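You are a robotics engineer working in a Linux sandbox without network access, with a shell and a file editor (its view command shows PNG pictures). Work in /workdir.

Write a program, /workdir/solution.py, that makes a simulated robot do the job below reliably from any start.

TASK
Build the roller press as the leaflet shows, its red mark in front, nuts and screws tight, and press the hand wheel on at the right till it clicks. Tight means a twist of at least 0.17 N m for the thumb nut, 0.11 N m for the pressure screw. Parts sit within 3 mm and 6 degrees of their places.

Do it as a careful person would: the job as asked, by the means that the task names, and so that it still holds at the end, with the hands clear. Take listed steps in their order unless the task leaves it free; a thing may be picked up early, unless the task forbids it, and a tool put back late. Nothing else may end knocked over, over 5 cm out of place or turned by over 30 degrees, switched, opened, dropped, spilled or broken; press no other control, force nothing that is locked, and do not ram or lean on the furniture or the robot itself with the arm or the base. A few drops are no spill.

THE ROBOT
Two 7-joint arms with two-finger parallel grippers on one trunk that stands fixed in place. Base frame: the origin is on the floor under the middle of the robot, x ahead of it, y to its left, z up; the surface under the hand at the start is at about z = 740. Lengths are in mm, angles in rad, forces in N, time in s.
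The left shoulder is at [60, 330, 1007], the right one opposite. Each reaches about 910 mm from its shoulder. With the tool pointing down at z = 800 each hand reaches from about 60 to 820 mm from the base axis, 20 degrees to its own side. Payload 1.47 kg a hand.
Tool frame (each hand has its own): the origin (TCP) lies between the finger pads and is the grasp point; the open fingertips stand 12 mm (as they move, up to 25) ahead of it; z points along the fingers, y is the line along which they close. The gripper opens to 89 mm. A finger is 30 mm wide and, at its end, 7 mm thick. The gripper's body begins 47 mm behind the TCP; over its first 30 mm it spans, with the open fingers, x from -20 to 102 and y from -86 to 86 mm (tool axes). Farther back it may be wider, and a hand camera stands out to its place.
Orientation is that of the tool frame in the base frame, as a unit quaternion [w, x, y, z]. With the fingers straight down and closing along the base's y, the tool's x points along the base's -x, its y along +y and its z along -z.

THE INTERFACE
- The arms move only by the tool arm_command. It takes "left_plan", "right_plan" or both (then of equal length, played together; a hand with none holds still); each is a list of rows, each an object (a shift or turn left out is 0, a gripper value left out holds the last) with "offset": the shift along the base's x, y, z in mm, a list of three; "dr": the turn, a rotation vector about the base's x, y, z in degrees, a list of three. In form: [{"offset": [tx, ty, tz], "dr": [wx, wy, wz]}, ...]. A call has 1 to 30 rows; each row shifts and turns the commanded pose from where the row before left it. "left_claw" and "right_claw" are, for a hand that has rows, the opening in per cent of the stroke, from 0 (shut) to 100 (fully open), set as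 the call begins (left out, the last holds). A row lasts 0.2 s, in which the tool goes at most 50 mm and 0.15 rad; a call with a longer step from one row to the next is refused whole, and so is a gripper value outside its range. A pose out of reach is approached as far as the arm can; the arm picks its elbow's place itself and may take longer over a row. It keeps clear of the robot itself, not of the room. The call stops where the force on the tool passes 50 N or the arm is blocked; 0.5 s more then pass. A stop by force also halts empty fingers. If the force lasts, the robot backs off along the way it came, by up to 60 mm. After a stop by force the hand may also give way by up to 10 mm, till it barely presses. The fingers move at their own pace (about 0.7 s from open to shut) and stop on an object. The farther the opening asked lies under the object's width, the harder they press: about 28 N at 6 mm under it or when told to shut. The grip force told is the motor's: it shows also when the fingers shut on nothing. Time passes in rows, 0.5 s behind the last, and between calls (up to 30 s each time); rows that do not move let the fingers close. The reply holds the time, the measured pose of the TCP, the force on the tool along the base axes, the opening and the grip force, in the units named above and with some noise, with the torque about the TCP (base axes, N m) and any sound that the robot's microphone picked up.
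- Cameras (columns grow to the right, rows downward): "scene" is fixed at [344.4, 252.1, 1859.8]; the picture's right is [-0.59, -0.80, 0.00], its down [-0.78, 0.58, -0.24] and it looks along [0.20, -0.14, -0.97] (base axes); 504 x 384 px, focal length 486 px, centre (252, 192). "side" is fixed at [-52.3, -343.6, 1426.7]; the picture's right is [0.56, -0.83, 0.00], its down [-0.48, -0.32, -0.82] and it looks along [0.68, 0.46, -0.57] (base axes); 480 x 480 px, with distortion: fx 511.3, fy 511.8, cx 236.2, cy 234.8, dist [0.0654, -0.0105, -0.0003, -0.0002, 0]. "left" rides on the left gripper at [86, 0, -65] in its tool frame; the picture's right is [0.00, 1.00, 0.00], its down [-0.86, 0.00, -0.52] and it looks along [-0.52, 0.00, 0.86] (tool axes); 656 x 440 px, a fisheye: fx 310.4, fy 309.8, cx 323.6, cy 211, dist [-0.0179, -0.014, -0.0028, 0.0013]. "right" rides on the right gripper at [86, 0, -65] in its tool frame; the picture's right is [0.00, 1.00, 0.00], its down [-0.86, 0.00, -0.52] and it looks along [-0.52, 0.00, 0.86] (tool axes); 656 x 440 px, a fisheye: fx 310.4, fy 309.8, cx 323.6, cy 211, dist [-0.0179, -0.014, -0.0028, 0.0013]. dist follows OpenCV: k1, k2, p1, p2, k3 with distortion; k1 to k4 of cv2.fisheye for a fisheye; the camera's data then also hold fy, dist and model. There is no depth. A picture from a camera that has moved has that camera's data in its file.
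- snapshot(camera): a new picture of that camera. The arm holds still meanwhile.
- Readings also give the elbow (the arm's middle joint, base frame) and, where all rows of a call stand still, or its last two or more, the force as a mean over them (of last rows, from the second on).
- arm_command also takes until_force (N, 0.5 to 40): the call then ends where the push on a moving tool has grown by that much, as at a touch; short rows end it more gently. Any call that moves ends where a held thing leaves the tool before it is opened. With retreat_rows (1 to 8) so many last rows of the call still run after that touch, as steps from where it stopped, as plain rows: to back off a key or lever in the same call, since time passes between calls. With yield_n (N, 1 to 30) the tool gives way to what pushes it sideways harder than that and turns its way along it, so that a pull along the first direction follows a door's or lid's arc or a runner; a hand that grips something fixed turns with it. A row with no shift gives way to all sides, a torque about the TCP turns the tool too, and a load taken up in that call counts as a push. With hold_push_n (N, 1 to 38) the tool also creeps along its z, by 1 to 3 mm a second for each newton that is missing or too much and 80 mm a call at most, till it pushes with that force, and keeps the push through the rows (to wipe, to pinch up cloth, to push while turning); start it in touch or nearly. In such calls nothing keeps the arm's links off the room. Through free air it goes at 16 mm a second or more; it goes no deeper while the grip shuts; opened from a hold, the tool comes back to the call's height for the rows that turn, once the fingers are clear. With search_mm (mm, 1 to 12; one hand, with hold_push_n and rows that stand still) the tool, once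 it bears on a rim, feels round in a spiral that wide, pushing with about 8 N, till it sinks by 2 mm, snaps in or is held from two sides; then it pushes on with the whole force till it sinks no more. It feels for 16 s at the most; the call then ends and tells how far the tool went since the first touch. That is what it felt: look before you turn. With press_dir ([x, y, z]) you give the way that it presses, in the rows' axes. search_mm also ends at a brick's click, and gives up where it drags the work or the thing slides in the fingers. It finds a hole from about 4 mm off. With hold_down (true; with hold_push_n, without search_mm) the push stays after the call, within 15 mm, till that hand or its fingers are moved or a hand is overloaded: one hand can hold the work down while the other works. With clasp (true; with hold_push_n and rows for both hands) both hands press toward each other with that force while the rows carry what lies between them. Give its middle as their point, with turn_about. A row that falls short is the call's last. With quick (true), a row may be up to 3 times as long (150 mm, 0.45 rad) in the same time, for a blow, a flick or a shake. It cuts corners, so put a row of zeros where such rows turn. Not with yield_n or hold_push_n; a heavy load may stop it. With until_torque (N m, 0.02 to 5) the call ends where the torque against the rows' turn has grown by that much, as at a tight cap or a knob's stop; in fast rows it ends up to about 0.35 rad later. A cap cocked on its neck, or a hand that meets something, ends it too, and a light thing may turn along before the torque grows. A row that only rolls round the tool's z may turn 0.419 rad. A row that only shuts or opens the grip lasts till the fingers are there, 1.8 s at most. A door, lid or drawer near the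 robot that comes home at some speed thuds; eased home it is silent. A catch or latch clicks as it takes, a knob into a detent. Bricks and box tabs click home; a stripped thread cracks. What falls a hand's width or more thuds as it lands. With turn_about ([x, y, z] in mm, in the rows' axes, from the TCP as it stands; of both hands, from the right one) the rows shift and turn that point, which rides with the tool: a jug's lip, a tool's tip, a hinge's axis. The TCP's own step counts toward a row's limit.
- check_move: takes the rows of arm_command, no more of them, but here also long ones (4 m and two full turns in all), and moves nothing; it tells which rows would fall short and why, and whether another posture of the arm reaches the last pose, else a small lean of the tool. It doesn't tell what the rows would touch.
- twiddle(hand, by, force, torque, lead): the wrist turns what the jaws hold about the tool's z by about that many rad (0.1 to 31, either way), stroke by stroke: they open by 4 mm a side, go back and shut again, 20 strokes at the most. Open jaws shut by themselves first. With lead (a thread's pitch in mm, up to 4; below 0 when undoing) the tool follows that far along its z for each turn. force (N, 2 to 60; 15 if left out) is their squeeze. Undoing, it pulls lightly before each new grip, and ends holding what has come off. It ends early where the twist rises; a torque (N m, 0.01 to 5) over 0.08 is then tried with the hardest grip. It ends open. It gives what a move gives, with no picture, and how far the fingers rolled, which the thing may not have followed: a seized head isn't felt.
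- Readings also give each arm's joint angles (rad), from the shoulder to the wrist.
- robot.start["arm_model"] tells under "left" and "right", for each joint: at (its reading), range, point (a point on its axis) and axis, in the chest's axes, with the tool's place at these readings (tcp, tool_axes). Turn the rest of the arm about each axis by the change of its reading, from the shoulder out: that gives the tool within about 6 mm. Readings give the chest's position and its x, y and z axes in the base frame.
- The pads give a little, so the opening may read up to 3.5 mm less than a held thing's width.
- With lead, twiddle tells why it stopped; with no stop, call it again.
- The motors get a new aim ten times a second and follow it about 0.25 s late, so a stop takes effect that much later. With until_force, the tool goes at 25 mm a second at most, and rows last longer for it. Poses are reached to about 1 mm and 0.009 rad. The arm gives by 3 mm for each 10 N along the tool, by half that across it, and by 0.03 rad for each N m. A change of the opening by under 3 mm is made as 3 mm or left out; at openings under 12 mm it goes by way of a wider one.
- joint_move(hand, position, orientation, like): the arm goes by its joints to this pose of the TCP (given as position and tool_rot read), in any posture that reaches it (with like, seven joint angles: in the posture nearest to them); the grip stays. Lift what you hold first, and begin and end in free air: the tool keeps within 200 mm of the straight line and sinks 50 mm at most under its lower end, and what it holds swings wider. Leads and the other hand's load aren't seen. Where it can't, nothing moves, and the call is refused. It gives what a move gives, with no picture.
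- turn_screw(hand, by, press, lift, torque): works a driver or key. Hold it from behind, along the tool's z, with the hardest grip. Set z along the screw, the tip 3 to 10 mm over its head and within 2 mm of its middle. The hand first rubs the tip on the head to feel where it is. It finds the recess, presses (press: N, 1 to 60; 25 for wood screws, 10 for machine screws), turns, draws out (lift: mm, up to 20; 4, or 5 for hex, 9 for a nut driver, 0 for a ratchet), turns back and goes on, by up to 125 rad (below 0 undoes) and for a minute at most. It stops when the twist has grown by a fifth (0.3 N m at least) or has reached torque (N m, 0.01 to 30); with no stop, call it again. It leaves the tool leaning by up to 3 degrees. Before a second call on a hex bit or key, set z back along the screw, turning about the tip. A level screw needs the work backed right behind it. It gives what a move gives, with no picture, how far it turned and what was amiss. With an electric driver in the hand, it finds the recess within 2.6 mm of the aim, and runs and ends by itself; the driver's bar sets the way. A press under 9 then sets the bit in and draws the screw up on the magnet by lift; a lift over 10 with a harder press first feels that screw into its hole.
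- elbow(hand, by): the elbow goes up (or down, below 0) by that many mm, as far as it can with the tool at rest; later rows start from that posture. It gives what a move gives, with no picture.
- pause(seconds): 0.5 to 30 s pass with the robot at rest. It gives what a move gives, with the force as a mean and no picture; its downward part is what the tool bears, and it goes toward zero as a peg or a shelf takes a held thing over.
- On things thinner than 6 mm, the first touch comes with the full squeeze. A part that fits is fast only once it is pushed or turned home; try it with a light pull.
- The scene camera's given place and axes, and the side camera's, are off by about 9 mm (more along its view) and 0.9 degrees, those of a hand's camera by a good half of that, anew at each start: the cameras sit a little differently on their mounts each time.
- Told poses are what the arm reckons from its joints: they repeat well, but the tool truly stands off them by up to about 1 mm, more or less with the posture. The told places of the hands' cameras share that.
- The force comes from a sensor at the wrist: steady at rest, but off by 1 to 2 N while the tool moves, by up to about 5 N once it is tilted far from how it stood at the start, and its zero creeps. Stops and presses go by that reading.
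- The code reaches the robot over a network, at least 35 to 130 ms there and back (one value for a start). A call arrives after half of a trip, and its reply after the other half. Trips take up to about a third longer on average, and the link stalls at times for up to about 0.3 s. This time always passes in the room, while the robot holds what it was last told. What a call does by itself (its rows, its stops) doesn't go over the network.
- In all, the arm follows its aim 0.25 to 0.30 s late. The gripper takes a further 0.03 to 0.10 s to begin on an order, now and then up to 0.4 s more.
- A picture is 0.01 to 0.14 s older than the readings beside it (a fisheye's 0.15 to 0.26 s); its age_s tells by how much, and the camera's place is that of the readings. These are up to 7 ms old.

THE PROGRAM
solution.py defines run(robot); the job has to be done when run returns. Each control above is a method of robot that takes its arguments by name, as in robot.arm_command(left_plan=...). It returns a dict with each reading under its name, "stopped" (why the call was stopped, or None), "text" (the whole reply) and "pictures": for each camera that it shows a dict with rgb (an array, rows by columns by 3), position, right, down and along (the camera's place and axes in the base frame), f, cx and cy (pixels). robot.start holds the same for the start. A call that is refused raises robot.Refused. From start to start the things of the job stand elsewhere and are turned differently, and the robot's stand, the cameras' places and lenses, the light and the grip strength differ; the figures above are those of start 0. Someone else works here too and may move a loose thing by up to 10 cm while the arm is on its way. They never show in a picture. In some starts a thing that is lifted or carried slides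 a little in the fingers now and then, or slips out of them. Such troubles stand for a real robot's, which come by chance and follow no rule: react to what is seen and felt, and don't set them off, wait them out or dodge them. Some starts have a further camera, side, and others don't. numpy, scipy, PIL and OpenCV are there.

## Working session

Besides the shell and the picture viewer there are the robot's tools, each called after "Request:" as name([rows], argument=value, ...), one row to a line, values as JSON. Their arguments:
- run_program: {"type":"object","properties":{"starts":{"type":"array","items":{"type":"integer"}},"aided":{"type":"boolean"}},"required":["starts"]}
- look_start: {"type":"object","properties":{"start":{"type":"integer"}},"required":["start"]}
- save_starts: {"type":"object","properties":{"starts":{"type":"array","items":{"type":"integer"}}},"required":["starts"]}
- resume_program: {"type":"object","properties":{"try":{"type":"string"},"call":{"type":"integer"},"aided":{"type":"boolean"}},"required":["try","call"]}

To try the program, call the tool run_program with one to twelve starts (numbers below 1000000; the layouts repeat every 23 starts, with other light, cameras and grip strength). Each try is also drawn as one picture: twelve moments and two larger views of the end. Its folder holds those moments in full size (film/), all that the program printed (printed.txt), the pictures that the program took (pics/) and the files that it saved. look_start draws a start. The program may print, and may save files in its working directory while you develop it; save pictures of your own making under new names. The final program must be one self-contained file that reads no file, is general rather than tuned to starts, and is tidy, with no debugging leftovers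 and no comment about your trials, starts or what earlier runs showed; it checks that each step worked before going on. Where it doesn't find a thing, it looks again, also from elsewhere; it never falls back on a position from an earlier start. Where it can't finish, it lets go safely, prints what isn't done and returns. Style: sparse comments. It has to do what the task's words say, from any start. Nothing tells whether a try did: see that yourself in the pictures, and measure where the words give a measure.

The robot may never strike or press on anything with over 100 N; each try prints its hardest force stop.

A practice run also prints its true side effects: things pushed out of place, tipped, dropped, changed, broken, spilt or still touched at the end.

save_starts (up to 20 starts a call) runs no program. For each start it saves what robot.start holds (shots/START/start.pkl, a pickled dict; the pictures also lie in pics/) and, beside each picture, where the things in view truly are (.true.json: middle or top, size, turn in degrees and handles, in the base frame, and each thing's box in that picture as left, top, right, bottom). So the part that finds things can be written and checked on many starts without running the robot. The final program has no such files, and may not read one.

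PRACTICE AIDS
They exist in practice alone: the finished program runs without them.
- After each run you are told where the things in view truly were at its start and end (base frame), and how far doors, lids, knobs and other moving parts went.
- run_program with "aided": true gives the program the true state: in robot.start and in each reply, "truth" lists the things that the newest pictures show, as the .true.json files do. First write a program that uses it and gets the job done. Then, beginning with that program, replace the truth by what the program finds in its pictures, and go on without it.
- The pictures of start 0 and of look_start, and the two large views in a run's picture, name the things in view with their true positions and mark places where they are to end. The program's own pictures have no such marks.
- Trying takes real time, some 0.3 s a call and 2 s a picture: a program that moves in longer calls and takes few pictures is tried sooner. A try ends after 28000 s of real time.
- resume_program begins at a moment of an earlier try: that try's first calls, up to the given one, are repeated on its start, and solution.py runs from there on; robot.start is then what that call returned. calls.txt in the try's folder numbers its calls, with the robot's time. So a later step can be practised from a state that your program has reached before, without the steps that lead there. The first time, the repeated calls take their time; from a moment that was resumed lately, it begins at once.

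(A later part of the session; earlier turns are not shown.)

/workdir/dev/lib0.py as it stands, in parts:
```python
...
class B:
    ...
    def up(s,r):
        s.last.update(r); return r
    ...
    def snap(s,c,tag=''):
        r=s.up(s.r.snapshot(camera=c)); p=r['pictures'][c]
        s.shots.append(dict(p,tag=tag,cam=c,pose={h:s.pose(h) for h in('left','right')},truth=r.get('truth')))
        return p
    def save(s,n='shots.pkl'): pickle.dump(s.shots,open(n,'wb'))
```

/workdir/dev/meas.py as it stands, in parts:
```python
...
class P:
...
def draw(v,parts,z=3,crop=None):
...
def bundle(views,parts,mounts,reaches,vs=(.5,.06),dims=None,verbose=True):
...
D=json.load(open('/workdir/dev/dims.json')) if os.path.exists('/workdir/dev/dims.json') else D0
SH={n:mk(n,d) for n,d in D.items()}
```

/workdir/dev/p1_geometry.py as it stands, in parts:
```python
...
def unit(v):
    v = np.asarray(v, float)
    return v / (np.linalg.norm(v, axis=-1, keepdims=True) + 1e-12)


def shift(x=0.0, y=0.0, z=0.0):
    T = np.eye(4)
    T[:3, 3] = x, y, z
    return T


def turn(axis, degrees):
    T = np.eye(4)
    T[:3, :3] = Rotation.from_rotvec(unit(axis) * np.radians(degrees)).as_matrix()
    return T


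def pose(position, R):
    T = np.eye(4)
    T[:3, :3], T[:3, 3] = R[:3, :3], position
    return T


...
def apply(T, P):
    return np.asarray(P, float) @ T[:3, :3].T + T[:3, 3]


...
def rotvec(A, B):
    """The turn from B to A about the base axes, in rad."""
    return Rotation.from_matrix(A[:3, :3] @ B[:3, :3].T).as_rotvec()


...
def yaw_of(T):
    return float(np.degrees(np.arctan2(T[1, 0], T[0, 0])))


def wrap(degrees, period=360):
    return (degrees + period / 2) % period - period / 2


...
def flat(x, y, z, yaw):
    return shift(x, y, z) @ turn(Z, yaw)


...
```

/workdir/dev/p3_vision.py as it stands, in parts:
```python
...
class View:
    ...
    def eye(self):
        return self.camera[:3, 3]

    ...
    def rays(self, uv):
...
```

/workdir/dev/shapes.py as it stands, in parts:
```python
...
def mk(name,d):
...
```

View /workdir/a.png

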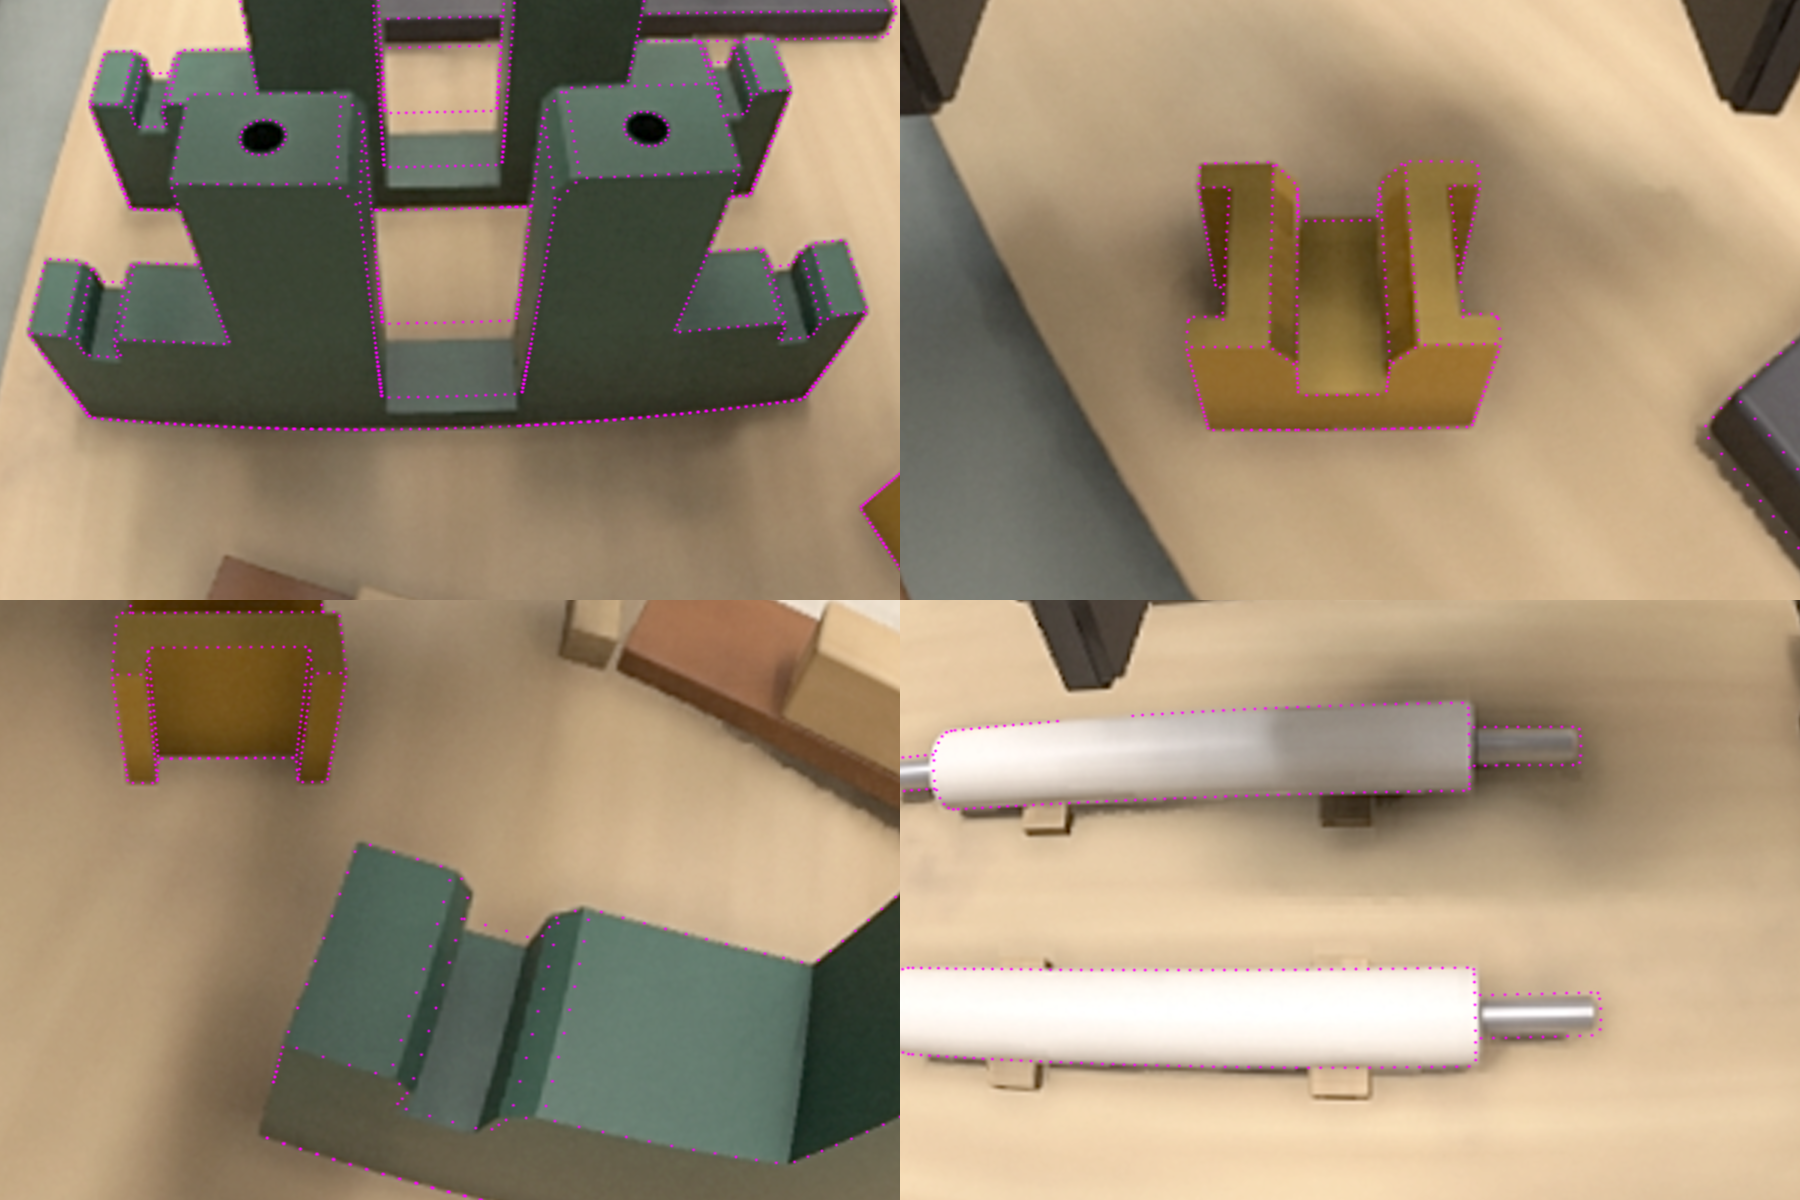

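```bash
cd /workdir/dev; cat > m2.py <<'E'
from meas import *
import meas
views,parts,mounts=pickle.load(open('m1.pkl','rb'))
D['cheek'].update(fl=10,w=14,nd=33);D['base']['t']=14
for n in('roller','drive'): D[n]['L']=48
D['runner']['ar']=3
for n in D: SH[n]=mk(n,D[n])
parts[0].pose[2,3]=746
for p in parts[7:9]: p.pose[1,3]=p.p0[1,3]-1
def pt(obs):
    A=np.zeros((3,3));b=np.zeros(3)
    for i,(u,v) in obs:
        d=views[i].rays(np.array([655.-u%656,439-v%440]));M=np.eye(3)-np.outer(d,d);A+=M;b+=M@views[i].eye
    return np.linalg.solve(A,b)
hub=pt([(24,(348,1137)),(28,(786,188)),(18,(253,62)),(21,(362,548))]);print('hub',hub)
tip=pt([(29,(1554,199)),(30,(231,666)),(31,(955,782)),(32,(1751,701))]);hd=pt([(29,(1622,196)),(30,(307,648)),(31,(957,680)),(32,(1671,688))]);print(tip,hd)
so=pt([(29,(1593,240)),(30,(268,689)),(31,(1011,723)),(32,(1699,657))]);print(so)
st=pt([(29,(1704,240)),(30,(401,613)),(31,(1007,573)),(32,(1579,593))]);print(st)
a=unit(hd-tip);b=unit(np.cross(a,Z))
parts+=[P('wheel',flat(*(hub-[0,11,0]),1),[3,3,2,2,.01,2]),P('screw',pose(tip,np.c_[b,np.cross(a,b),a]),[3,3,3,5,5,5]),P('socket',shift(*so[:2],746),[3,3,.2,.1,.1,.1]),P('screw',shift(*st[:2],746),[3,3,.2,3,3,.1]),P('socket',shift(*st[:2],746),[3,3,.2,.1,.1,.1])]
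c=[pt(o) for o in ([(15,(233,1219)),(16,(1109,1190)),(14,(1621,787))],[(15,(383,1250)),(14,(1734,745)),(16,(1108,1088))],[(15,(305,1023)),(16,(861,1138)),(14,(1558,602))])]
print(c)
ex=unit(c[2]-c[0]);ey=unit(c[0]-c[1]);ez=unit(np.cross(ex,ey));ey=np.cross(ez,ex)
parts.append(P('bed',pose((c[1]+c[2])/2-8*ez,np.c_[ex,ey,ez]),[3,3,3,3,3,3]))
dims={n:list(D[n]) for n in D}
for n,ks in dict(base=['top'],cheek=['L','top'],runner=['r','E'],roller=['r','E'],bridge=['L','top'],bed=['L']).items():
    for k in ks: dims[n].remove(k)
bundle(views,parts,mounts,(6,5,4),verbose=False)
bundle(views,parts,mounts,(6,6,5,5,4,4,3,3,2,2,2),dims=dims)
for n in D: print(n,{k:round(v,2) for k,v in D[n].items()})
for p in parts: print(p.name,p.pose[:3,3],p.pose[:3,2],round(yaw_of(p.pose),2))
json.dump(D,open('dims.json','w'))
pickle.dump((views,parts,mounts),open('/workdir/dev/m2.pkl','wb'))
Image.fromarray(np.vstack([np.hstack([draw(views[i],parts,3,(c,650,500)) for i,c in r]) for r in (((24,hub),(26,hub),(30,hd-[10,20,0])),((26,(750,-240,762)),(13,(650,310,760)),(36,(623,-25,850))))])).save('/workdir/a.png')
E
time python3 m2.py
```

```text
hub [ 739.34 -332.82  783.94]
[ 539.08 -283.3   749.51] [ 539.28 -328.14  762.5 ]
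[ 513.48 -309.85  755.62]
[ 514.48 -369.29  797.64]
[array([620.41, 305.84, 746.6 ]), array([718.2 , 281.77, 762.66]), array([666.37, 482.81, 752.28])]
6 agree 0.749 [array([-1.93,  2.78,  2.57, -0.23, -0.18,  0.22]), array([ 7.32,  1.22, -5.18,  0.56, -0.14,  0.27])]
6 agree 0.808 [array([-1.91,  2.77,  2.58, -0.24, -0.19,  0.23]), array([ 7.33,  1.25, -5.27,  0.57, -0.13,  0.27])]
5 agree 0.817 [array([-1.88,  2.75,  2.63, -0.24, -0.2 ,  0.23]), array([ 7.32,  1.25, -5.09,  0.56, -0.15,  0.27])]
5 agree 0.821 [array([-1.87,  2.74,  2.64, -0.24, -0.2 ,  0.23]), array([ 7.33,  1.25, -5.06,  0.56, -0.15,  0.27])]
4 agree 0.825 [array([-1.86,  2.74,  2.66, -0.24, -0.2 ,  0.24]), array([ 7.36,  1.26, -5.04,  0.56, -0.16,  0.28])]
4 agree 0.828 [array([-1.86,  2.74,  2.67, -0.24, -0.2 ,  0.24]), array([ 7.38,  1.27, -5.02,  0.56, -0.17,  0.28])]
3 agree 0.831 [array([-1.86,  2.74,  2.69, -0.24, -0.21,  0.24]), array([ 7.41,  1.28, -4.98,  0.56, -0.18,  0.28])]
3 agree 0.834 [array([-1.86,  2.74,  2.7 , -0.24, -0.21,  0.24]), array([ 7.42,  1.27, -4.97,  0.56, -0.18,  0.28])]
2 agree 0.836 [array([-1.86,  2.73,  2.71, -0.24, -0.21,  0.25]), array([ 7.39,  1.29, -4.98,  0.56, -0.18,  0.28])]
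2 agree 0.837 [array([-1.86,  2.73,  2.71, -0.24, -0.21,  0.25]), array([ 7.38,  1.3 , -4.99,  0.56, -0.17,  0.28])]
2 agree 0.837 [array([-1.86,  2.73,  2.71, -0.24, -0.21,  0.25]), array([ 7.37,  1.29, -5.  ,  0.56, -0.17,  0.28])]
base {'t': 13.51, 'su': 29.08, 'sv': 63.21, 'sr': 2.75, 'm0': -90.98, 'm1': -78.7, 'mw': 25.18, 'top': 126}
cheek {'w': 14.02, 'po': 42.02, 'fl': 9.7, 'sh': 41.91, 'nu': 70.08, 'nw': 3.68, 'nd': 31.79, 'cw': 1.94, 'ch': 3.76, 'nc': 1.78, 'nh': 3.86, 'hr': 3.31, 'hu': 29.06, 't': 9.02, 'L': 84, 'top': 92}
bearing {'b': 13.59, 'fi': 9.56, 'uw': 5.34, 'ud': 11.99, 'cw': 3.06, 'ch': 4.05, 'L': 18.0, 'W': 13.56, 'top': 23.97}
runner {'r': 8, 'L': 52.72, 'ar': 1.01, 'E': 72}
roller {'r': 16, 'L': 47.18, 'ar': 4.88, 'E': 77}
drive {'r': 15.54, 'L': 47.26, 'ar': 5.0, 'E': 76.29, 'E2': 103.47, 'cr': 8.8, 'c0': 81.92, 'c1': 84.92}
bed {'t': 5.33, 'pt': 5.86, 'pu': 66.2, 'pv': 45.19, 'h0': 80.21, 'hv': 24.74, 'top': 21.14, 'L': 92, 'W': 52.62}
bridge {'hu': 29.0, 'hr': 3.3, 'cr': 3.3, 'L': 42, 'W': 9.02, 'top': 10}
nut {'r': 10.71, 'top': 13.94, 'hr': 2.91}
screw {'r': 13.63, 'h': 12.95, 'L': 39.99, 'sr': 2.84}
socket {'r': 8.93, 'h': 9.52, 'hr': 3.07}
wheel {'R': 37.9, 'ri': 26.93, 't': 7.09, 'hr': 10.99, 'hl': 11.01, 'br': 5.07}
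base [622.31  37.12 746.03] [ 0. -0.  1.] 0.93
cheek [675.22 173.53 745.92] [0. 0. 1.] 0.97
cheek [674.16 235.63 745.91] [0. 0. 1.] 0.97
bearing [491.13 161.38 745.93] [0. 0. 1.] 148.14
bearing [562.21 284.77 745.94] [0. 0. 1.] 112.58
bearing [505.62 311.84 769.93] [ 0. -0. -1.] 0.9
bearing [504.44 379.92 770.  ] [ 0. -0. -1.] 0.99
roller [ 688.12 -166.73  761.68] [0. 0. 1.] 0.95
drive [ 753.14 -165.58  761.83] [0. 0. 1.] 0.92
runner [ 629.03 -167.79  753.89] [-0. -0.  1.] 0.94
runner [ 579.05 -168.57  753.92] [ 0. -0.  1.] 1.0
bridge [ 623.22 -302.67  752.  ] [0. 0. 1.] 1.01
bridge [ 624.14 -357.62  752.01] [0. 0. 1.] 0.99
nut [509.5  -89.81 746.12] [0. 0. 1.] -0.0
nut [ 510.41 -142.7   746.11] [ 0. -0.  1.] -0.0
nut [ 511.35 -195.63  746.12] [ 0. -0.  1.] 0.0
nut [ 512.3  -248.61  746.13] [0. 0. 1.] 0.0
wheel [ 740.91 -343.65  783.58] [0. 0. 1.] 0.96
screw [ 539.   -283.19  748.45] [ 0.01 -0.96  0.28] -179.63
socket [ 513.34 -309.54  746.05] [-0.  0.  1.] -0.0
screw [ 514.29 -369.43  746.13] [ 0. -0.  1.] 0.0
socket [ 514.32 -369.42  746.07] [0. 0. 1.] -0.0
bed [693.8  383.07 751.41] [-0.1   0.03  1.  ] 74.35
real	1m3.478s
user	1m1.866s
sys	0m1.322s
```

View /workdir/a.png

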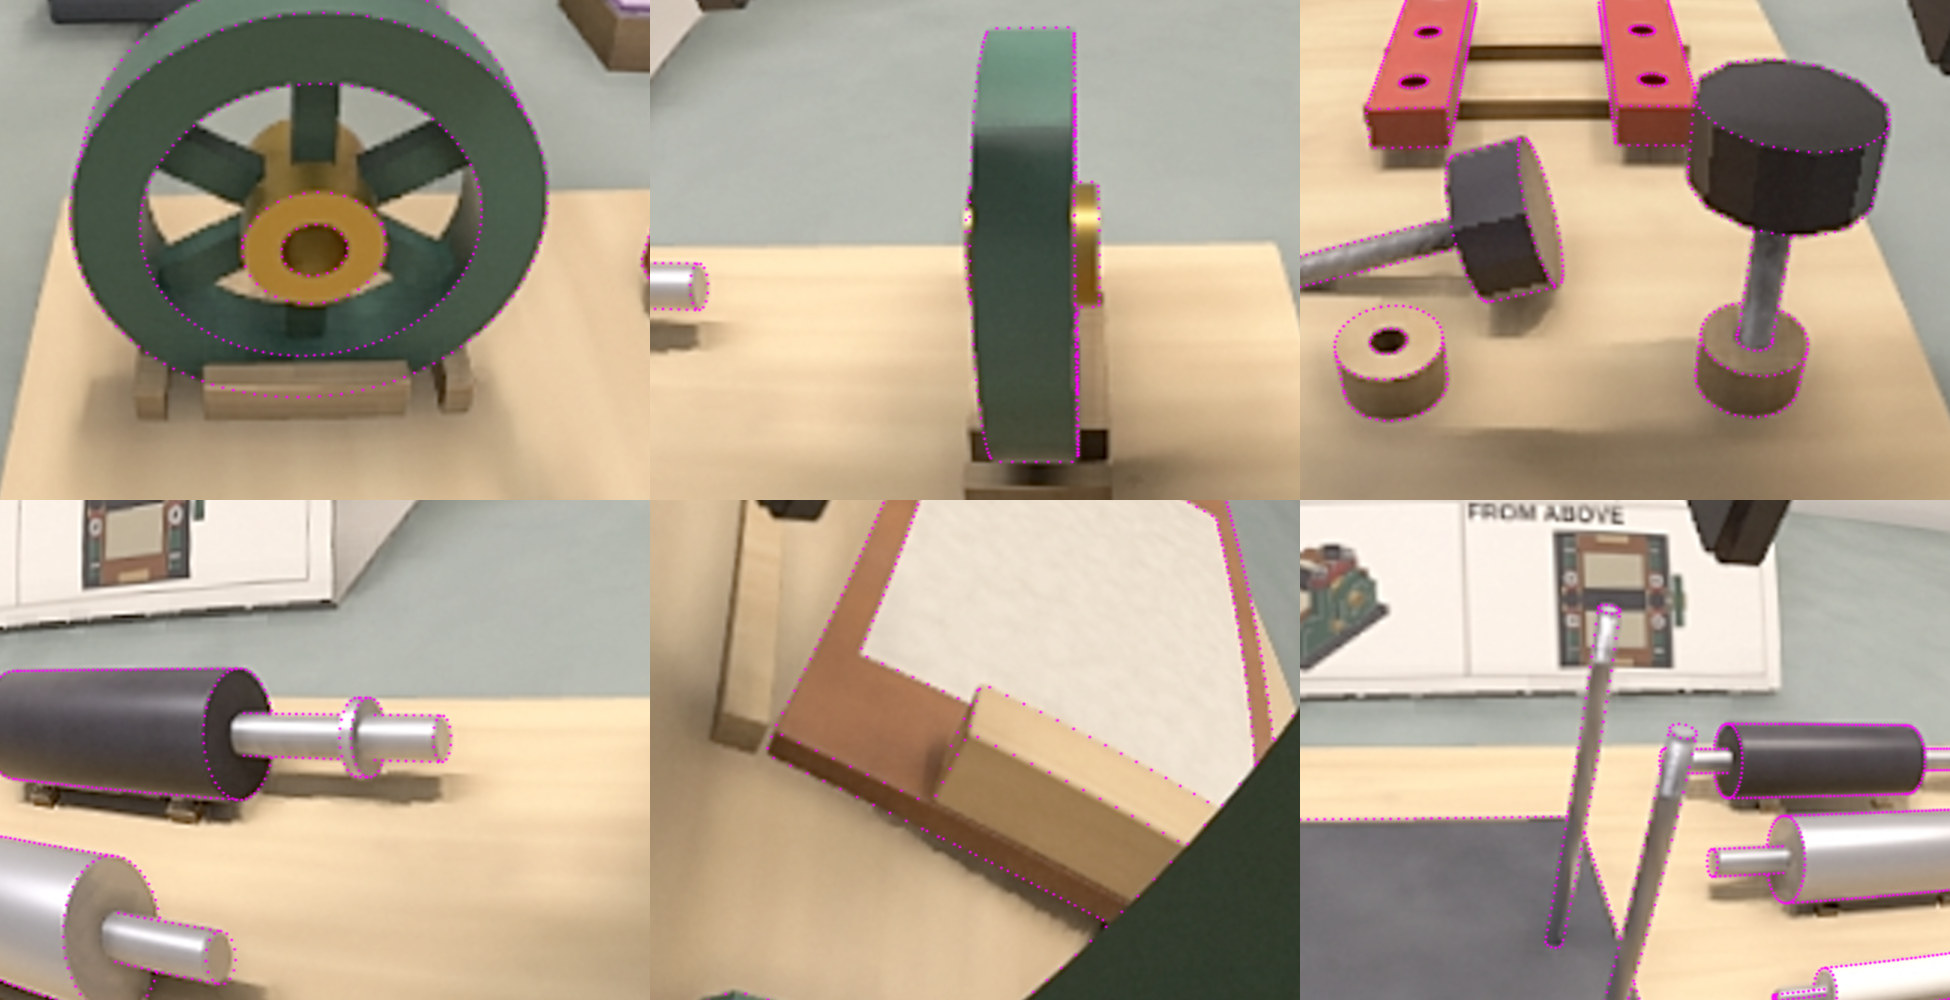

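```bash
cd /workdir; cat > dev/p4_kin.py <<'E'
# ---------------------------------------------------------------- the arms

DOWN = np.diag([-1.0, 1.0, -1.0, 1.0])


def skew(a):
    return np.array([[0, -a[2], a[1]], [a[2], 0, -a[0]], [-a[1], a[0], 0]])


class Kinematics:
    """One arm's chain, to tell which tool poses it reaches with its elbow up."""

    def __init__(self, model, chest):
        self.at, self.limits = np.array(model["at"]), np.array(model["range"])
        self.points, self.axes = apply(chest, model["point"]), unit(model["axis"]) @ chest[:3, :3].T
        self.tool = chest @ pose(model["tcp"], Rotation.from_matrix(np.array(model["tool_axes"]).T).as_matrix())
        self.skews = [(skew(a), skew(a) @ skew(a)) for a in self.axes]
        self.shoulder = self.points[0]
        self.ahead = unit(self.forward(np.array([0, 0.3, 0, 1.8, 0, 1.2, 0]))[0][:2, 3] - self.shoulder[:2])

    def forward(self, q):
        R, t = np.eye(3), np.zeros(3)
        points, axes = np.zeros((7, 3)), np.zeros((7, 3))
        for i, (a, (K, K2)) in enumerate(zip(q - self.at, self.skews)):
            points[i], axes[i] = R @ self.points[i] + t, R @ self.axes[i]
            R = R @ (np.eye(3) + np.sin(a) * K + (1 - np.cos(a)) * K2)
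            t = points[i] - R @ self.points[i]
        T = pose(t, R) @ self.tool
        return T, np.r_[np.cross(axes, T[:3, 3] - points).T, 200 * axes.T], axes

    def solve(self, T):
        """Joint angles for a pose, or None. The last joint may come out beyond its range: see room()."""
        wrist = T[:3, 3] - 247 * T[:3, 2] - self.shoulder
        if np.linalg.norm(wrist) > 730:
            return None
        heading = np.arctan2(wrist[1], wrist[0]) - np.arctan2(self.ahead[1], self.ahead[0])
        q = np.array([heading * self.axes[0, 2], 0.3, 0, 1.8, 0, 1.2, 0])
        now, _, axes = self.forward(q)
        q[6] = rotvec(T, now) @ axes[6]
        for _ in range(25):
            now, J, _ = self.forward(q)
            miss = np.r_[T[:3, 3] - now[:3, 3], 200 * rotvec(T, now)]
            if np.linalg.norm(miss) < 0.5:
                q[6] = np.radians(wrap(np.degrees(q[6])))
                return q if np.all((q[:6] > self.limits[:6, 0] + 0.1) & (q[:6] < self.limits[:6, 1] - 0.1)) else None
            J = np.delete(J, 2, 1)
            step = np.linalg.solve(J.T @ J + 20 * np.eye(6), J.T @ miss)
            q += np.insert(step * min(1, 0.5 / abs(step).max()), 2, 0)
        return None

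    def room(self, q):
        """How far (rad) a posture is from the stretched elbow and from the ends of the last joint."""
        return -1.0 if q is None else min(q[3] - 0.62, self.limits[6, 1] - abs(q[6]))


E
cat > dev/k1.py <<'E'
from p1_geometry import *
exec(open('p4_kin.py').read())
import pickle,time
np.set_printoptions(precision=2,suppress=True,linewidth=170)
d=pickle.load(open('../shots/15/start.pkl','rb'))
for h in('left','right'):
    K=Kinematics(d['arm_model'][h],pose(d['chest position'],np.array(d['chest axes']).T));print(K.ahead)
    s=1 if h=='left' else -1
    for x in(300,500,600,700,740,760,775,785):
        t=time.time();q=K.solve(shift(x,330*s,830)@turn(Z,90)@DOWN);print(h,x,q,round(time.time()-t,3))
    for yaw in(0,45,180,270): print(yaw,K.solve(shift(605,130,830)@turn(Z,yaw)@DOWN))
E
cd dev; python3 k1.py
```

```text
[1. 0.]
left 300 [ 0.   -0.61  0.    3.01 -0.    0.74 -1.57] 0.003
left 500 [ 0.    0.12  0.    2.33 -0.    0.69 -1.57] 0.002
left 600 [ 0.    0.4   0.    1.93 -0.    0.81 -1.57] 0.002
left 700 [ 0.    0.72  0.    1.41 -0.    1.01 -1.57] 0.002
left 740 [ 0.    0.89  0.    1.11 -0.    1.14 -1.57] 0.002
left 760 [ 0.    1.01  0.    0.91 -0.    1.23 -1.57] 0.003
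left 775 [ 0.    1.14  0.    0.68  0.    1.33 -1.57] 0.003
left 785 None 0.012
0 [ 0.35  0.52  0.    1.74 -0.    0.88 -2.79]
45 [ 0.35  0.52  0.    1.74 -0.    0.88 -2.  ]
180 [ 0.35  0.52  0.    1.74 -0.    0.88  0.35]
270 [ 0.35  0.52  0.    1.74 -0.    0.88  1.92]
[1. 0.]
right 300 [-0.   -0.61  0.    3.01 -0.    0.74  1.57] 0.009
right 500 [-0.    0.12  0.    2.34 -0.    0.69  1.57] 0.006
right 600 [-0.    0.4   0.    1.93 -0.    0.81  1.57] 0.005
right 700 [-0.    0.72  0.    1.41 -0.    1.01  1.57] 0.006
right 740 [-0.    0.89  0.    1.12 -0.    1.14  1.57] 0.003
right 760 [-0.    1.    0.    0.91 -0.    1.22  1.57] 0.003
right 775 [-0.    1.13  0.    0.68 -0.    1.33  1.57] 0.003
right 785 None 0.013
0 [ 0.7   1.11  0.    0.71 -0.    1.31 -2.44]
45 [ 0.7   1.11  0.    0.72 -0.    1.31  3.06]
180 [ 0.7   1.11  0.    0.72 -0.    1.31  0.7 ]
270 [ 0.7   1.11  0.    0.71 -0.    1.31 -0.87]
```

```bash
cd /workdir; cat dev/p1_geometry.py dev/p4_kin.py dev/lib0.py | sed 's/^DOWN=np.array.*//' > solution.py; cat >> solution.py <<'E'
def run(robot):
    np.set_printoptions(precision=2,suppress=True,linewidth=150)
    b=B(robot);d=robot.start
    K={h:Kinematics(d['arm_model'][h],pose(d['chest position'],np.array(d['chest axes']).T)) for h in('left','right')}
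    def jm(h,T):
        q=K[h].solve(T);t=b.last['time_s']
        r=b.up(robot.joint_move(hand=h,position=list(T[:3,3]),orientation=list(Rotation.from_matrix(T[:3,:3]).as_quat(scalar_first=True)),like=list(q)))
        print(h,round(r['time_s']-t,1),r['stopped'],np.array(r[h+'_position'])-T[:3,3],q,r[h+'_joint angles'])
        b.up(robot.arm_command(**{h+'_plan':[{},{}]}))
    jm('right',shift(500,-330,1000)@turn(Z,-90)@DOWN)
    jm('left',shift(500,120,930)@turn(Z,180)@DOWN)
    jm('right',shift(520,-90,1020)@turn(Z,90)@turn(Y,-50)@DOWN)
    b.up(robot.arm_command(left_plan=[{}],left_claw=32))
    b.snap('right','a')
    jm('left',shift(500,120,930)@turn(Z,90)@DOWN)
    b.snap('right','a')
    jm('left',shift(500,120,930)@turn(Z,270)@DOWN)
    b.snap('right','a')
    jm('right',shift(500,-330,1000)@turn(Z,-90)@DOWN)
    jm('left',shift(600,500,950)@turn(Z,30)@DOWN)
    jm('left',shift(600,100,950)@turn(Z,320)@DOWN)
    print(b.last['text'])
    b.save()
E
```

```text
(no output)
```

Request:
run_program(starts=[15])

```text
start 15: the program ran to its end; ended at 45 s after 20 calls; force stops 0; side effects: none; picture: runs/008_start15/film.png
truly, at the start (base frame, mm): press base middle [623.0, 38.0, 809.0], turned -89.0 degrees; bed roller middle [689.0, -166.0, 762.0], turned -179.0 degrees; drive roller middle [754.0, -179.0, 762.0], turned -179.0 degrees; side cheek middle [676.0, 174.0, 792.0], turned -89.0 degrees; thin runner middle [630.0, -167.0, 754.0], turned -179.0 degrees; brass bearing middle [492.0, 161.0, 758.0], turned 58.0 degrees; brass bearing middle [506.0, 312.0, 758.0], turned -89.0 degrees; red bridge middle [624.0, -302.0, 757.0], turned -89.0 degrees; side cheek middle [675.0, 236.0, 792.0], turned -89.0 degrees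; thin runner middle [580.0, -168.0, 754.0], turned -179.0 degrees; brass bearing middle [563.0, 285.0, 758.0], turned 23.0 degrees; brass bearing middle [505.0, 380.0, 758.0], turned -89.0 degrees; red bridge middle [625.0, -357.0, 757.0], turned -89.0 degrees; sliding bed middle [693.0, 383.0, 762.0], turned 164.0 degrees; thumb nut middle [510.0, -89.0, 753.0], turned -89.0 degrees; thumb nut middle [511.0, -142.0, 753.0], turned -89.0 degrees
truly, at the end (base frame, mm): press base middle [623.0, 38.0, 809.0], turned -89.0 degrees; bed roller middle [689.0, -166.0, 762.0], turned -179.0 degrees; drive roller middle [754.0, -179.0, 762.0], turned -179.0 degrees; side cheek middle [676.0, 174.0, 792.0], turned -89.0 degrees; thin runner middle [630.0, -167.0, 754.0], turned -179.0 degrees; brass bearing middle [492.0, 161.0, 758.0], turned 58.0 degrees; brass bearing middle [506.0, 312.0, 758.0], turned -89.0 degrees; red bridge middle [624.0, -302.0, 757.0], turned -89.0 degrees; side cheek middle [675.0, 236.0, 792.0], turned -89.0 degrees; thin runner middle [580.0, -168.0, 754.0], turned -179.0 degrees; brass bearing middle [563.0, 285.0, 758.0], turned 23.0 degrees; brass bearing middle [505.0, 380.0, 758.0], turned -89.0 degrees; red bridge middle [625.0, -357.0, 757.0], turned -89.0 degrees; sliding bed middle [693.0, 383.0, 762.0], turned 164.0 degrees; thumb nut middle [510.0, -89.0, 753.0], turned -89.0 degrees; thumb nut middle [511.0, -142.0, 753.0], turned -89.0 degrees
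right 2.3 None [ 0.7 -0.3 -0.2] [-0.   -0.12  0.    2.08 -0.    1.18 -1.57] [0.03, -0.115, -0.03, 2.072, -0.003, 1.185, -1.566]
left 4.1 None [ 0.   0.6 -0.5] [ 0.45  0.1   0.    2.04 -0.    1.01  0.45] [0.422, 0.099, 0.021, 2.033, -0.002, 1.014, 0.445]
right 3.9 None [ 0.  -0.1  0. ] [0.17 0.02 0.   2.07 0.99 1.13 1.25] [0.084, 0.017, 0.086, 2.072, 0.993, 1.126, 1.25]
left 2.6 None [-0.1  0.3 -0.2] [ 0.45  0.1   0.    2.04 -0.    1.01 -1.13] [0.346, 0.096, 0.105, 2.039, -0.016, 1.007, -1.117]
left 4.5 None [ 0.6 -0.1  0.2] [ 0.45  0.1   0.    2.04 -0.    1.01  2.02] [0.457, 0.098, -0.012, 2.033, 0.0, 1.012, 2.016]
right 4.0 None [ 0.2 -0.4 -0.1] [-0.   -0.12  0.    2.08 -0.    1.18 -1.57] [0.033, -0.117, -0.031, 2.075, -0.005, 1.183, -1.567]
left 6.4 None [-0.1  0.1  0.3] [-0.3   0.34  0.    1.66 -0.    1.15 -2.92] [-0.319, 0.337, 0.016, 1.653, -0.002, 1.155, -2.923]
left 7.2 None [-0.1 -0.3 -0.1] [ 0.4   0.41  0.    1.55 -0.    1.18  2.85] [0.415, 0.408, -0.014, 1.552, 0.007, 1.18, 2.841]
time_s: 44.6
left_position: [599.9, 99.6, 949.9]
left_tool_rot: [0.0, 0.343, 0.939, 0.0]
left_contact_force: [-0.2, 0.1, -0.1]
left_mean force: [-0.1, 0.12, -0.04]
left_moment: [-0.01, -0.03, -0.01]
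left_width: 28.8
left_finger_force: 0.0
left_joint angles: [0.415, 0.408, -0.014, 1.552, 0.007, 1.182, 2.841]
left_elbow: [211.1, 264.0, 1255.3]
right_position: [500.2, -330.2, 999.8]
right_tool_rot: [0.0, 0.707, 0.707, 0.0]
right_contact_force: [-0.1, -0.2, 0.0]
right_mean force: [-0.12, -0.14, -0.04]
right_moment: [0.03, -0.02, 0.0]
right_width: 88.7
right_finger_force: 0.0
right_joint angles: [0.033, -0.117, -0.031, 2.075, -0.005, 1.183, -1.566]
right_elbow: [78.0, -331.0, 1304.0]
left joints allow a turn about the tool's z of: [6.283, -0.175]
chest position: [0.0, -0.1, 1007.0]
chest axes: [[1.0, 0.0, 0.0], [0.0, 1.0, 0.0], [0.0, 0.0, 1.0]]
```

```bash
cd /workdir && ls -la . dev runs runs/008_start15 && cat solution.py | head -120
```

```text
.:
total 16860
drwxr-xr-x  7 agent agent    4096 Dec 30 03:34 .
drwxr-xr-x 22 root  root     4096 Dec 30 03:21 ..
-rw-r--r--  1 agent agent 1448136 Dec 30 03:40 a.png
-rw-r--r--  1 agent agent 2535253 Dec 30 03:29 b.png
-rw-r--r--  1 agent agent  397838 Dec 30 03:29 c.png
drwxr-xr-x  2 agent agent    4096 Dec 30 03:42 dev
-rw-r--r--  1 agent agent 3234823 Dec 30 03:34 m0.png
-rw-r--r--  1 agent agent 3011883 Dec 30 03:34 m1.png
-rw-r--r--  1 agent agent 3128794 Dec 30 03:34 m2.png
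-rw-r--r--  1 agent agent 3035907 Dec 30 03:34 m3.png
-rw-r--r--  1 agent agent  409003 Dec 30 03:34 m4.png
-rw-r--r--  1 agent agent     851 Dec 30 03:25 mont.py
drwxr-xr-x  2 agent agent    4096 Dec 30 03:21 pics
drwxr-xr-x  8 agent agent    4096 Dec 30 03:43 runs
drwxr-xr-x 28 agent agent    4096 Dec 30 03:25 shots
-rw-r--r--  1 agent agent   12157 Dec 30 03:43 solution.py
drwxr-xr-x  3 agent agent    4096 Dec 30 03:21 start0
-rw-r--r--  1 agent agent     363 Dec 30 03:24 tr.py

dev:
total 313268
drwxr-xr-x 2 agent agent      4096 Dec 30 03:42 .
drwxr-xr-x 7 agent agent      4096 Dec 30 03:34 ..
-rw-r--r-- 1 agent agent      1154 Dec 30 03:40 dims.json
-rw-r--r-- 1 agent agent      2007 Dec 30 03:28 geo.py
-rw-r--r-- 1 agent agent       584 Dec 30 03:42 k1.py
-rw-r--r-- 1 agent agent       981 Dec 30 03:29 leaf.py
-rw-r--r-- 1 agent agent      1664 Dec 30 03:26 lib0.py
-rw-r--r-- 1 agent agent 160350554 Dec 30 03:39 m1.pkl
-rw-r--r-- 1 agent agent      1398 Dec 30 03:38 m1.py
-rw-r--r-- 1 agent agent 160353434 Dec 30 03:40 m2.pkl
-rw-r--r-- 1 agent agent      2320 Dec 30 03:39 m2.py
-rw-r--r-- 1 agent agent      4389 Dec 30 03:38 meas.py
-rw-r--r-- 1 agent agent      6703 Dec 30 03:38 p1_geometry.py
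-rw-r--r-- 1 agent agent      7673 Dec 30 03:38 p3_vision.py
-rw-r--r-- 1 agent agent      2632 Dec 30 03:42 p4_kin.py
-rw-r--r-- 1 agent agent      2922 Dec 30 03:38 shapes.py

runs:
total 32
drwxr-xr-x 8 agent agent 4096 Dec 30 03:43 .
drwxr-xr-x 7 agent agent 4096 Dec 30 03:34 ..
drwxr-xr-x 3 agent agent 4096 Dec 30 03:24 002_start1
drwxr-xr-x 4 agent agent 4096 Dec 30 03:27 004_start0
drwxr-xr-x 4 agent agent 4096 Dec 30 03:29 005_start0
drwxr-xr-x 4 agent agent 4096 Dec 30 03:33 006_start15
drwxr-xr-x 4 agent agent 4096 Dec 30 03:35 007_start15
drwxr-xr-x 4 agent agent 4096 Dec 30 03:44 008_start15

runs/008_start15:
total 3892
drwxr-xr-x 4 agent agent    4096 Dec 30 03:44 .
drwxr-xr-x 8 agent agent    4096 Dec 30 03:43 ..
-rw-r--r-- 1 agent agent     410 Jan  1  1970 calls.txt
drwxr-xr-x 2 agent agent    4096 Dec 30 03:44 film
-rw-r--r-- 1 agent agent 1347102 Jan  1  1970 film.png
drwxr-xr-x 2 agent agent    4096 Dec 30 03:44 pics
-rw-r--r-- 1 agent agent    1858 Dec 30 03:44 printed.txt
-rw-r--r-- 1 agent agent 2600362 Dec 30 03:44 shots.pkl
-rw-r--r-- 1 agent agent   12157 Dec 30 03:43 solution.py
"""Builds the roller press: finds each part by fitting its model to the hand cameras' pictures, then sets it in by feel."""
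import itertools

import cv2
import numpy as np
from scipy import ndimage
from scipy.spatial.transform import Rotation

# ---------------------------------------------------------------- frames

X, Y, Z = np.eye(3)


def unit(v):
    v = np.asarray(v, float)
    return v / (np.linalg.norm(v, axis=-1, keepdims=True) + 1e-12)


def shift(x=0.0, y=0.0, z=0.0):
    T = np.eye(4)
    T[:3, 3] = x, y, z
    return T


def turn(axis, degrees):
    T = np.eye(4)
    T[:3, :3] = Rotation.from_rotvec(unit(axis) * np.radians(degrees)).as_matrix()
    return T


def pose(position, R):
    T = np.eye(4)
    T[:3, :3], T[:3, 3] = R[:3, :3], position
    return T


def inv(T):
    return pose(-T[:3, :3].T @ T[:3, 3], T[:3, :3].T)


def apply(T, P):
    return np.asarray(P, float) @ T[:3, :3].T + T[:3, 3]


def moved(T, by):
    return shift(*by) @ T


def rotvec(A, B):
    """The turn from B to A about the base axes, in rad."""
    return Rotation.from_matrix(A[:3, :3] @ B[:3, :3].T).as_rotvec()


def stepped(T, step):
    return pose(T[:3, 3] + step[:3], Rotation.from_rotvec(step[3:]).as_matrix() @ T[:3, :3])


def angle(a, b):
    return float(np.degrees(np.arccos(np.clip(unit(a) @ unit(b), -1, 1))))


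def yaw_of(T):
    return float(np.degrees(np.arctan2(T[1, 0], T[0, 0])))


def wrap(degrees, period=360):
    return (degrees + period / 2) % period - period / 2


def dist(a, b):
    return float(np.linalg.norm(np.asarray(a) - np.asarray(b)))


def flat(x, y, z, yaw):
    return shift(x, y, z) @ turn(Z, yaw)


# ---------------------------------------------------------------- shapes

def line_points(a, b, step):
    n = max(1, int(round(dist(a, b) / step)))
    return a + np.outer((np.arange(n) + 0.5) / n, b - a), np.tile(unit(b - a), (n, 1))


def ring_points(centre, axis, radius, step):
    a = np.linspace(0, 2 * np.pi, max(12, int(2 * np.pi * radius / step)), endpoint=False)
    e1, e2 = np.eye(3)[(axis + 1) % 3], np.eye(3)[(axis + 2) % 3]
    return (np.asarray(centre, float) + radius * (np.outer(np.cos(a), e1) + np.outer(np.sin(a), e2)),
            np.outer(-np.sin(a), e1) + np.outer(np.cos(a), e2))


class Prism:
    """A convex outline, given in the two other axes in their order, drawn out along one axis."""

    def __init__(self, outline, axis, lo, hi):
        others = [i for i in range(3) if i != axis]
        self.ends = np.zeros((2, len(outline), 3))
        self.ends[:, :, others] = outline
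        self.ends[0, :, axis], self.ends[1, :, axis] = min(lo, hi), max(lo, hi)
        A, e = self.ends[0], np.eye(3)[axis]
        n = unit(np.cross(np.roll(A, -1, 0) - A, e))
        n *= np.sign(np.sum(n * (A - A.mean(0)), 1))[:, None]
        self.n = np.vstack([n, e, -e])
        self.d = np.r_[np.sum(n * A, 1), max(lo, hi), -min(lo, hi)]

    def edges(self, step):
        A, B = self.ends
        pairs = [*zip(A, np.roll(A, -1, 0)), *zip(B, np.roll(B, -1, 0)), *zip(A, B)]
        return [line_points(a, b, step) for a, b in pairs]


def box(x, y, z):
    return Prism([(x[0], y[0]), (x[1], y[0]), (x[1], y[1]), (x[0], y[1])], 2, *z)


class Cylinder(Prism):
    def __init__(self, radius, axis, lo, hi, at=(0, 0)):
        a = np.arange(16) * np.pi / 8
        super().__init__(np.c_[np.cos(a), np.sin(a)] * radius + at, axis, lo, hi)
        self.radius, self.axis, self.centres = radius, axis, self.ends.mean(1)
```

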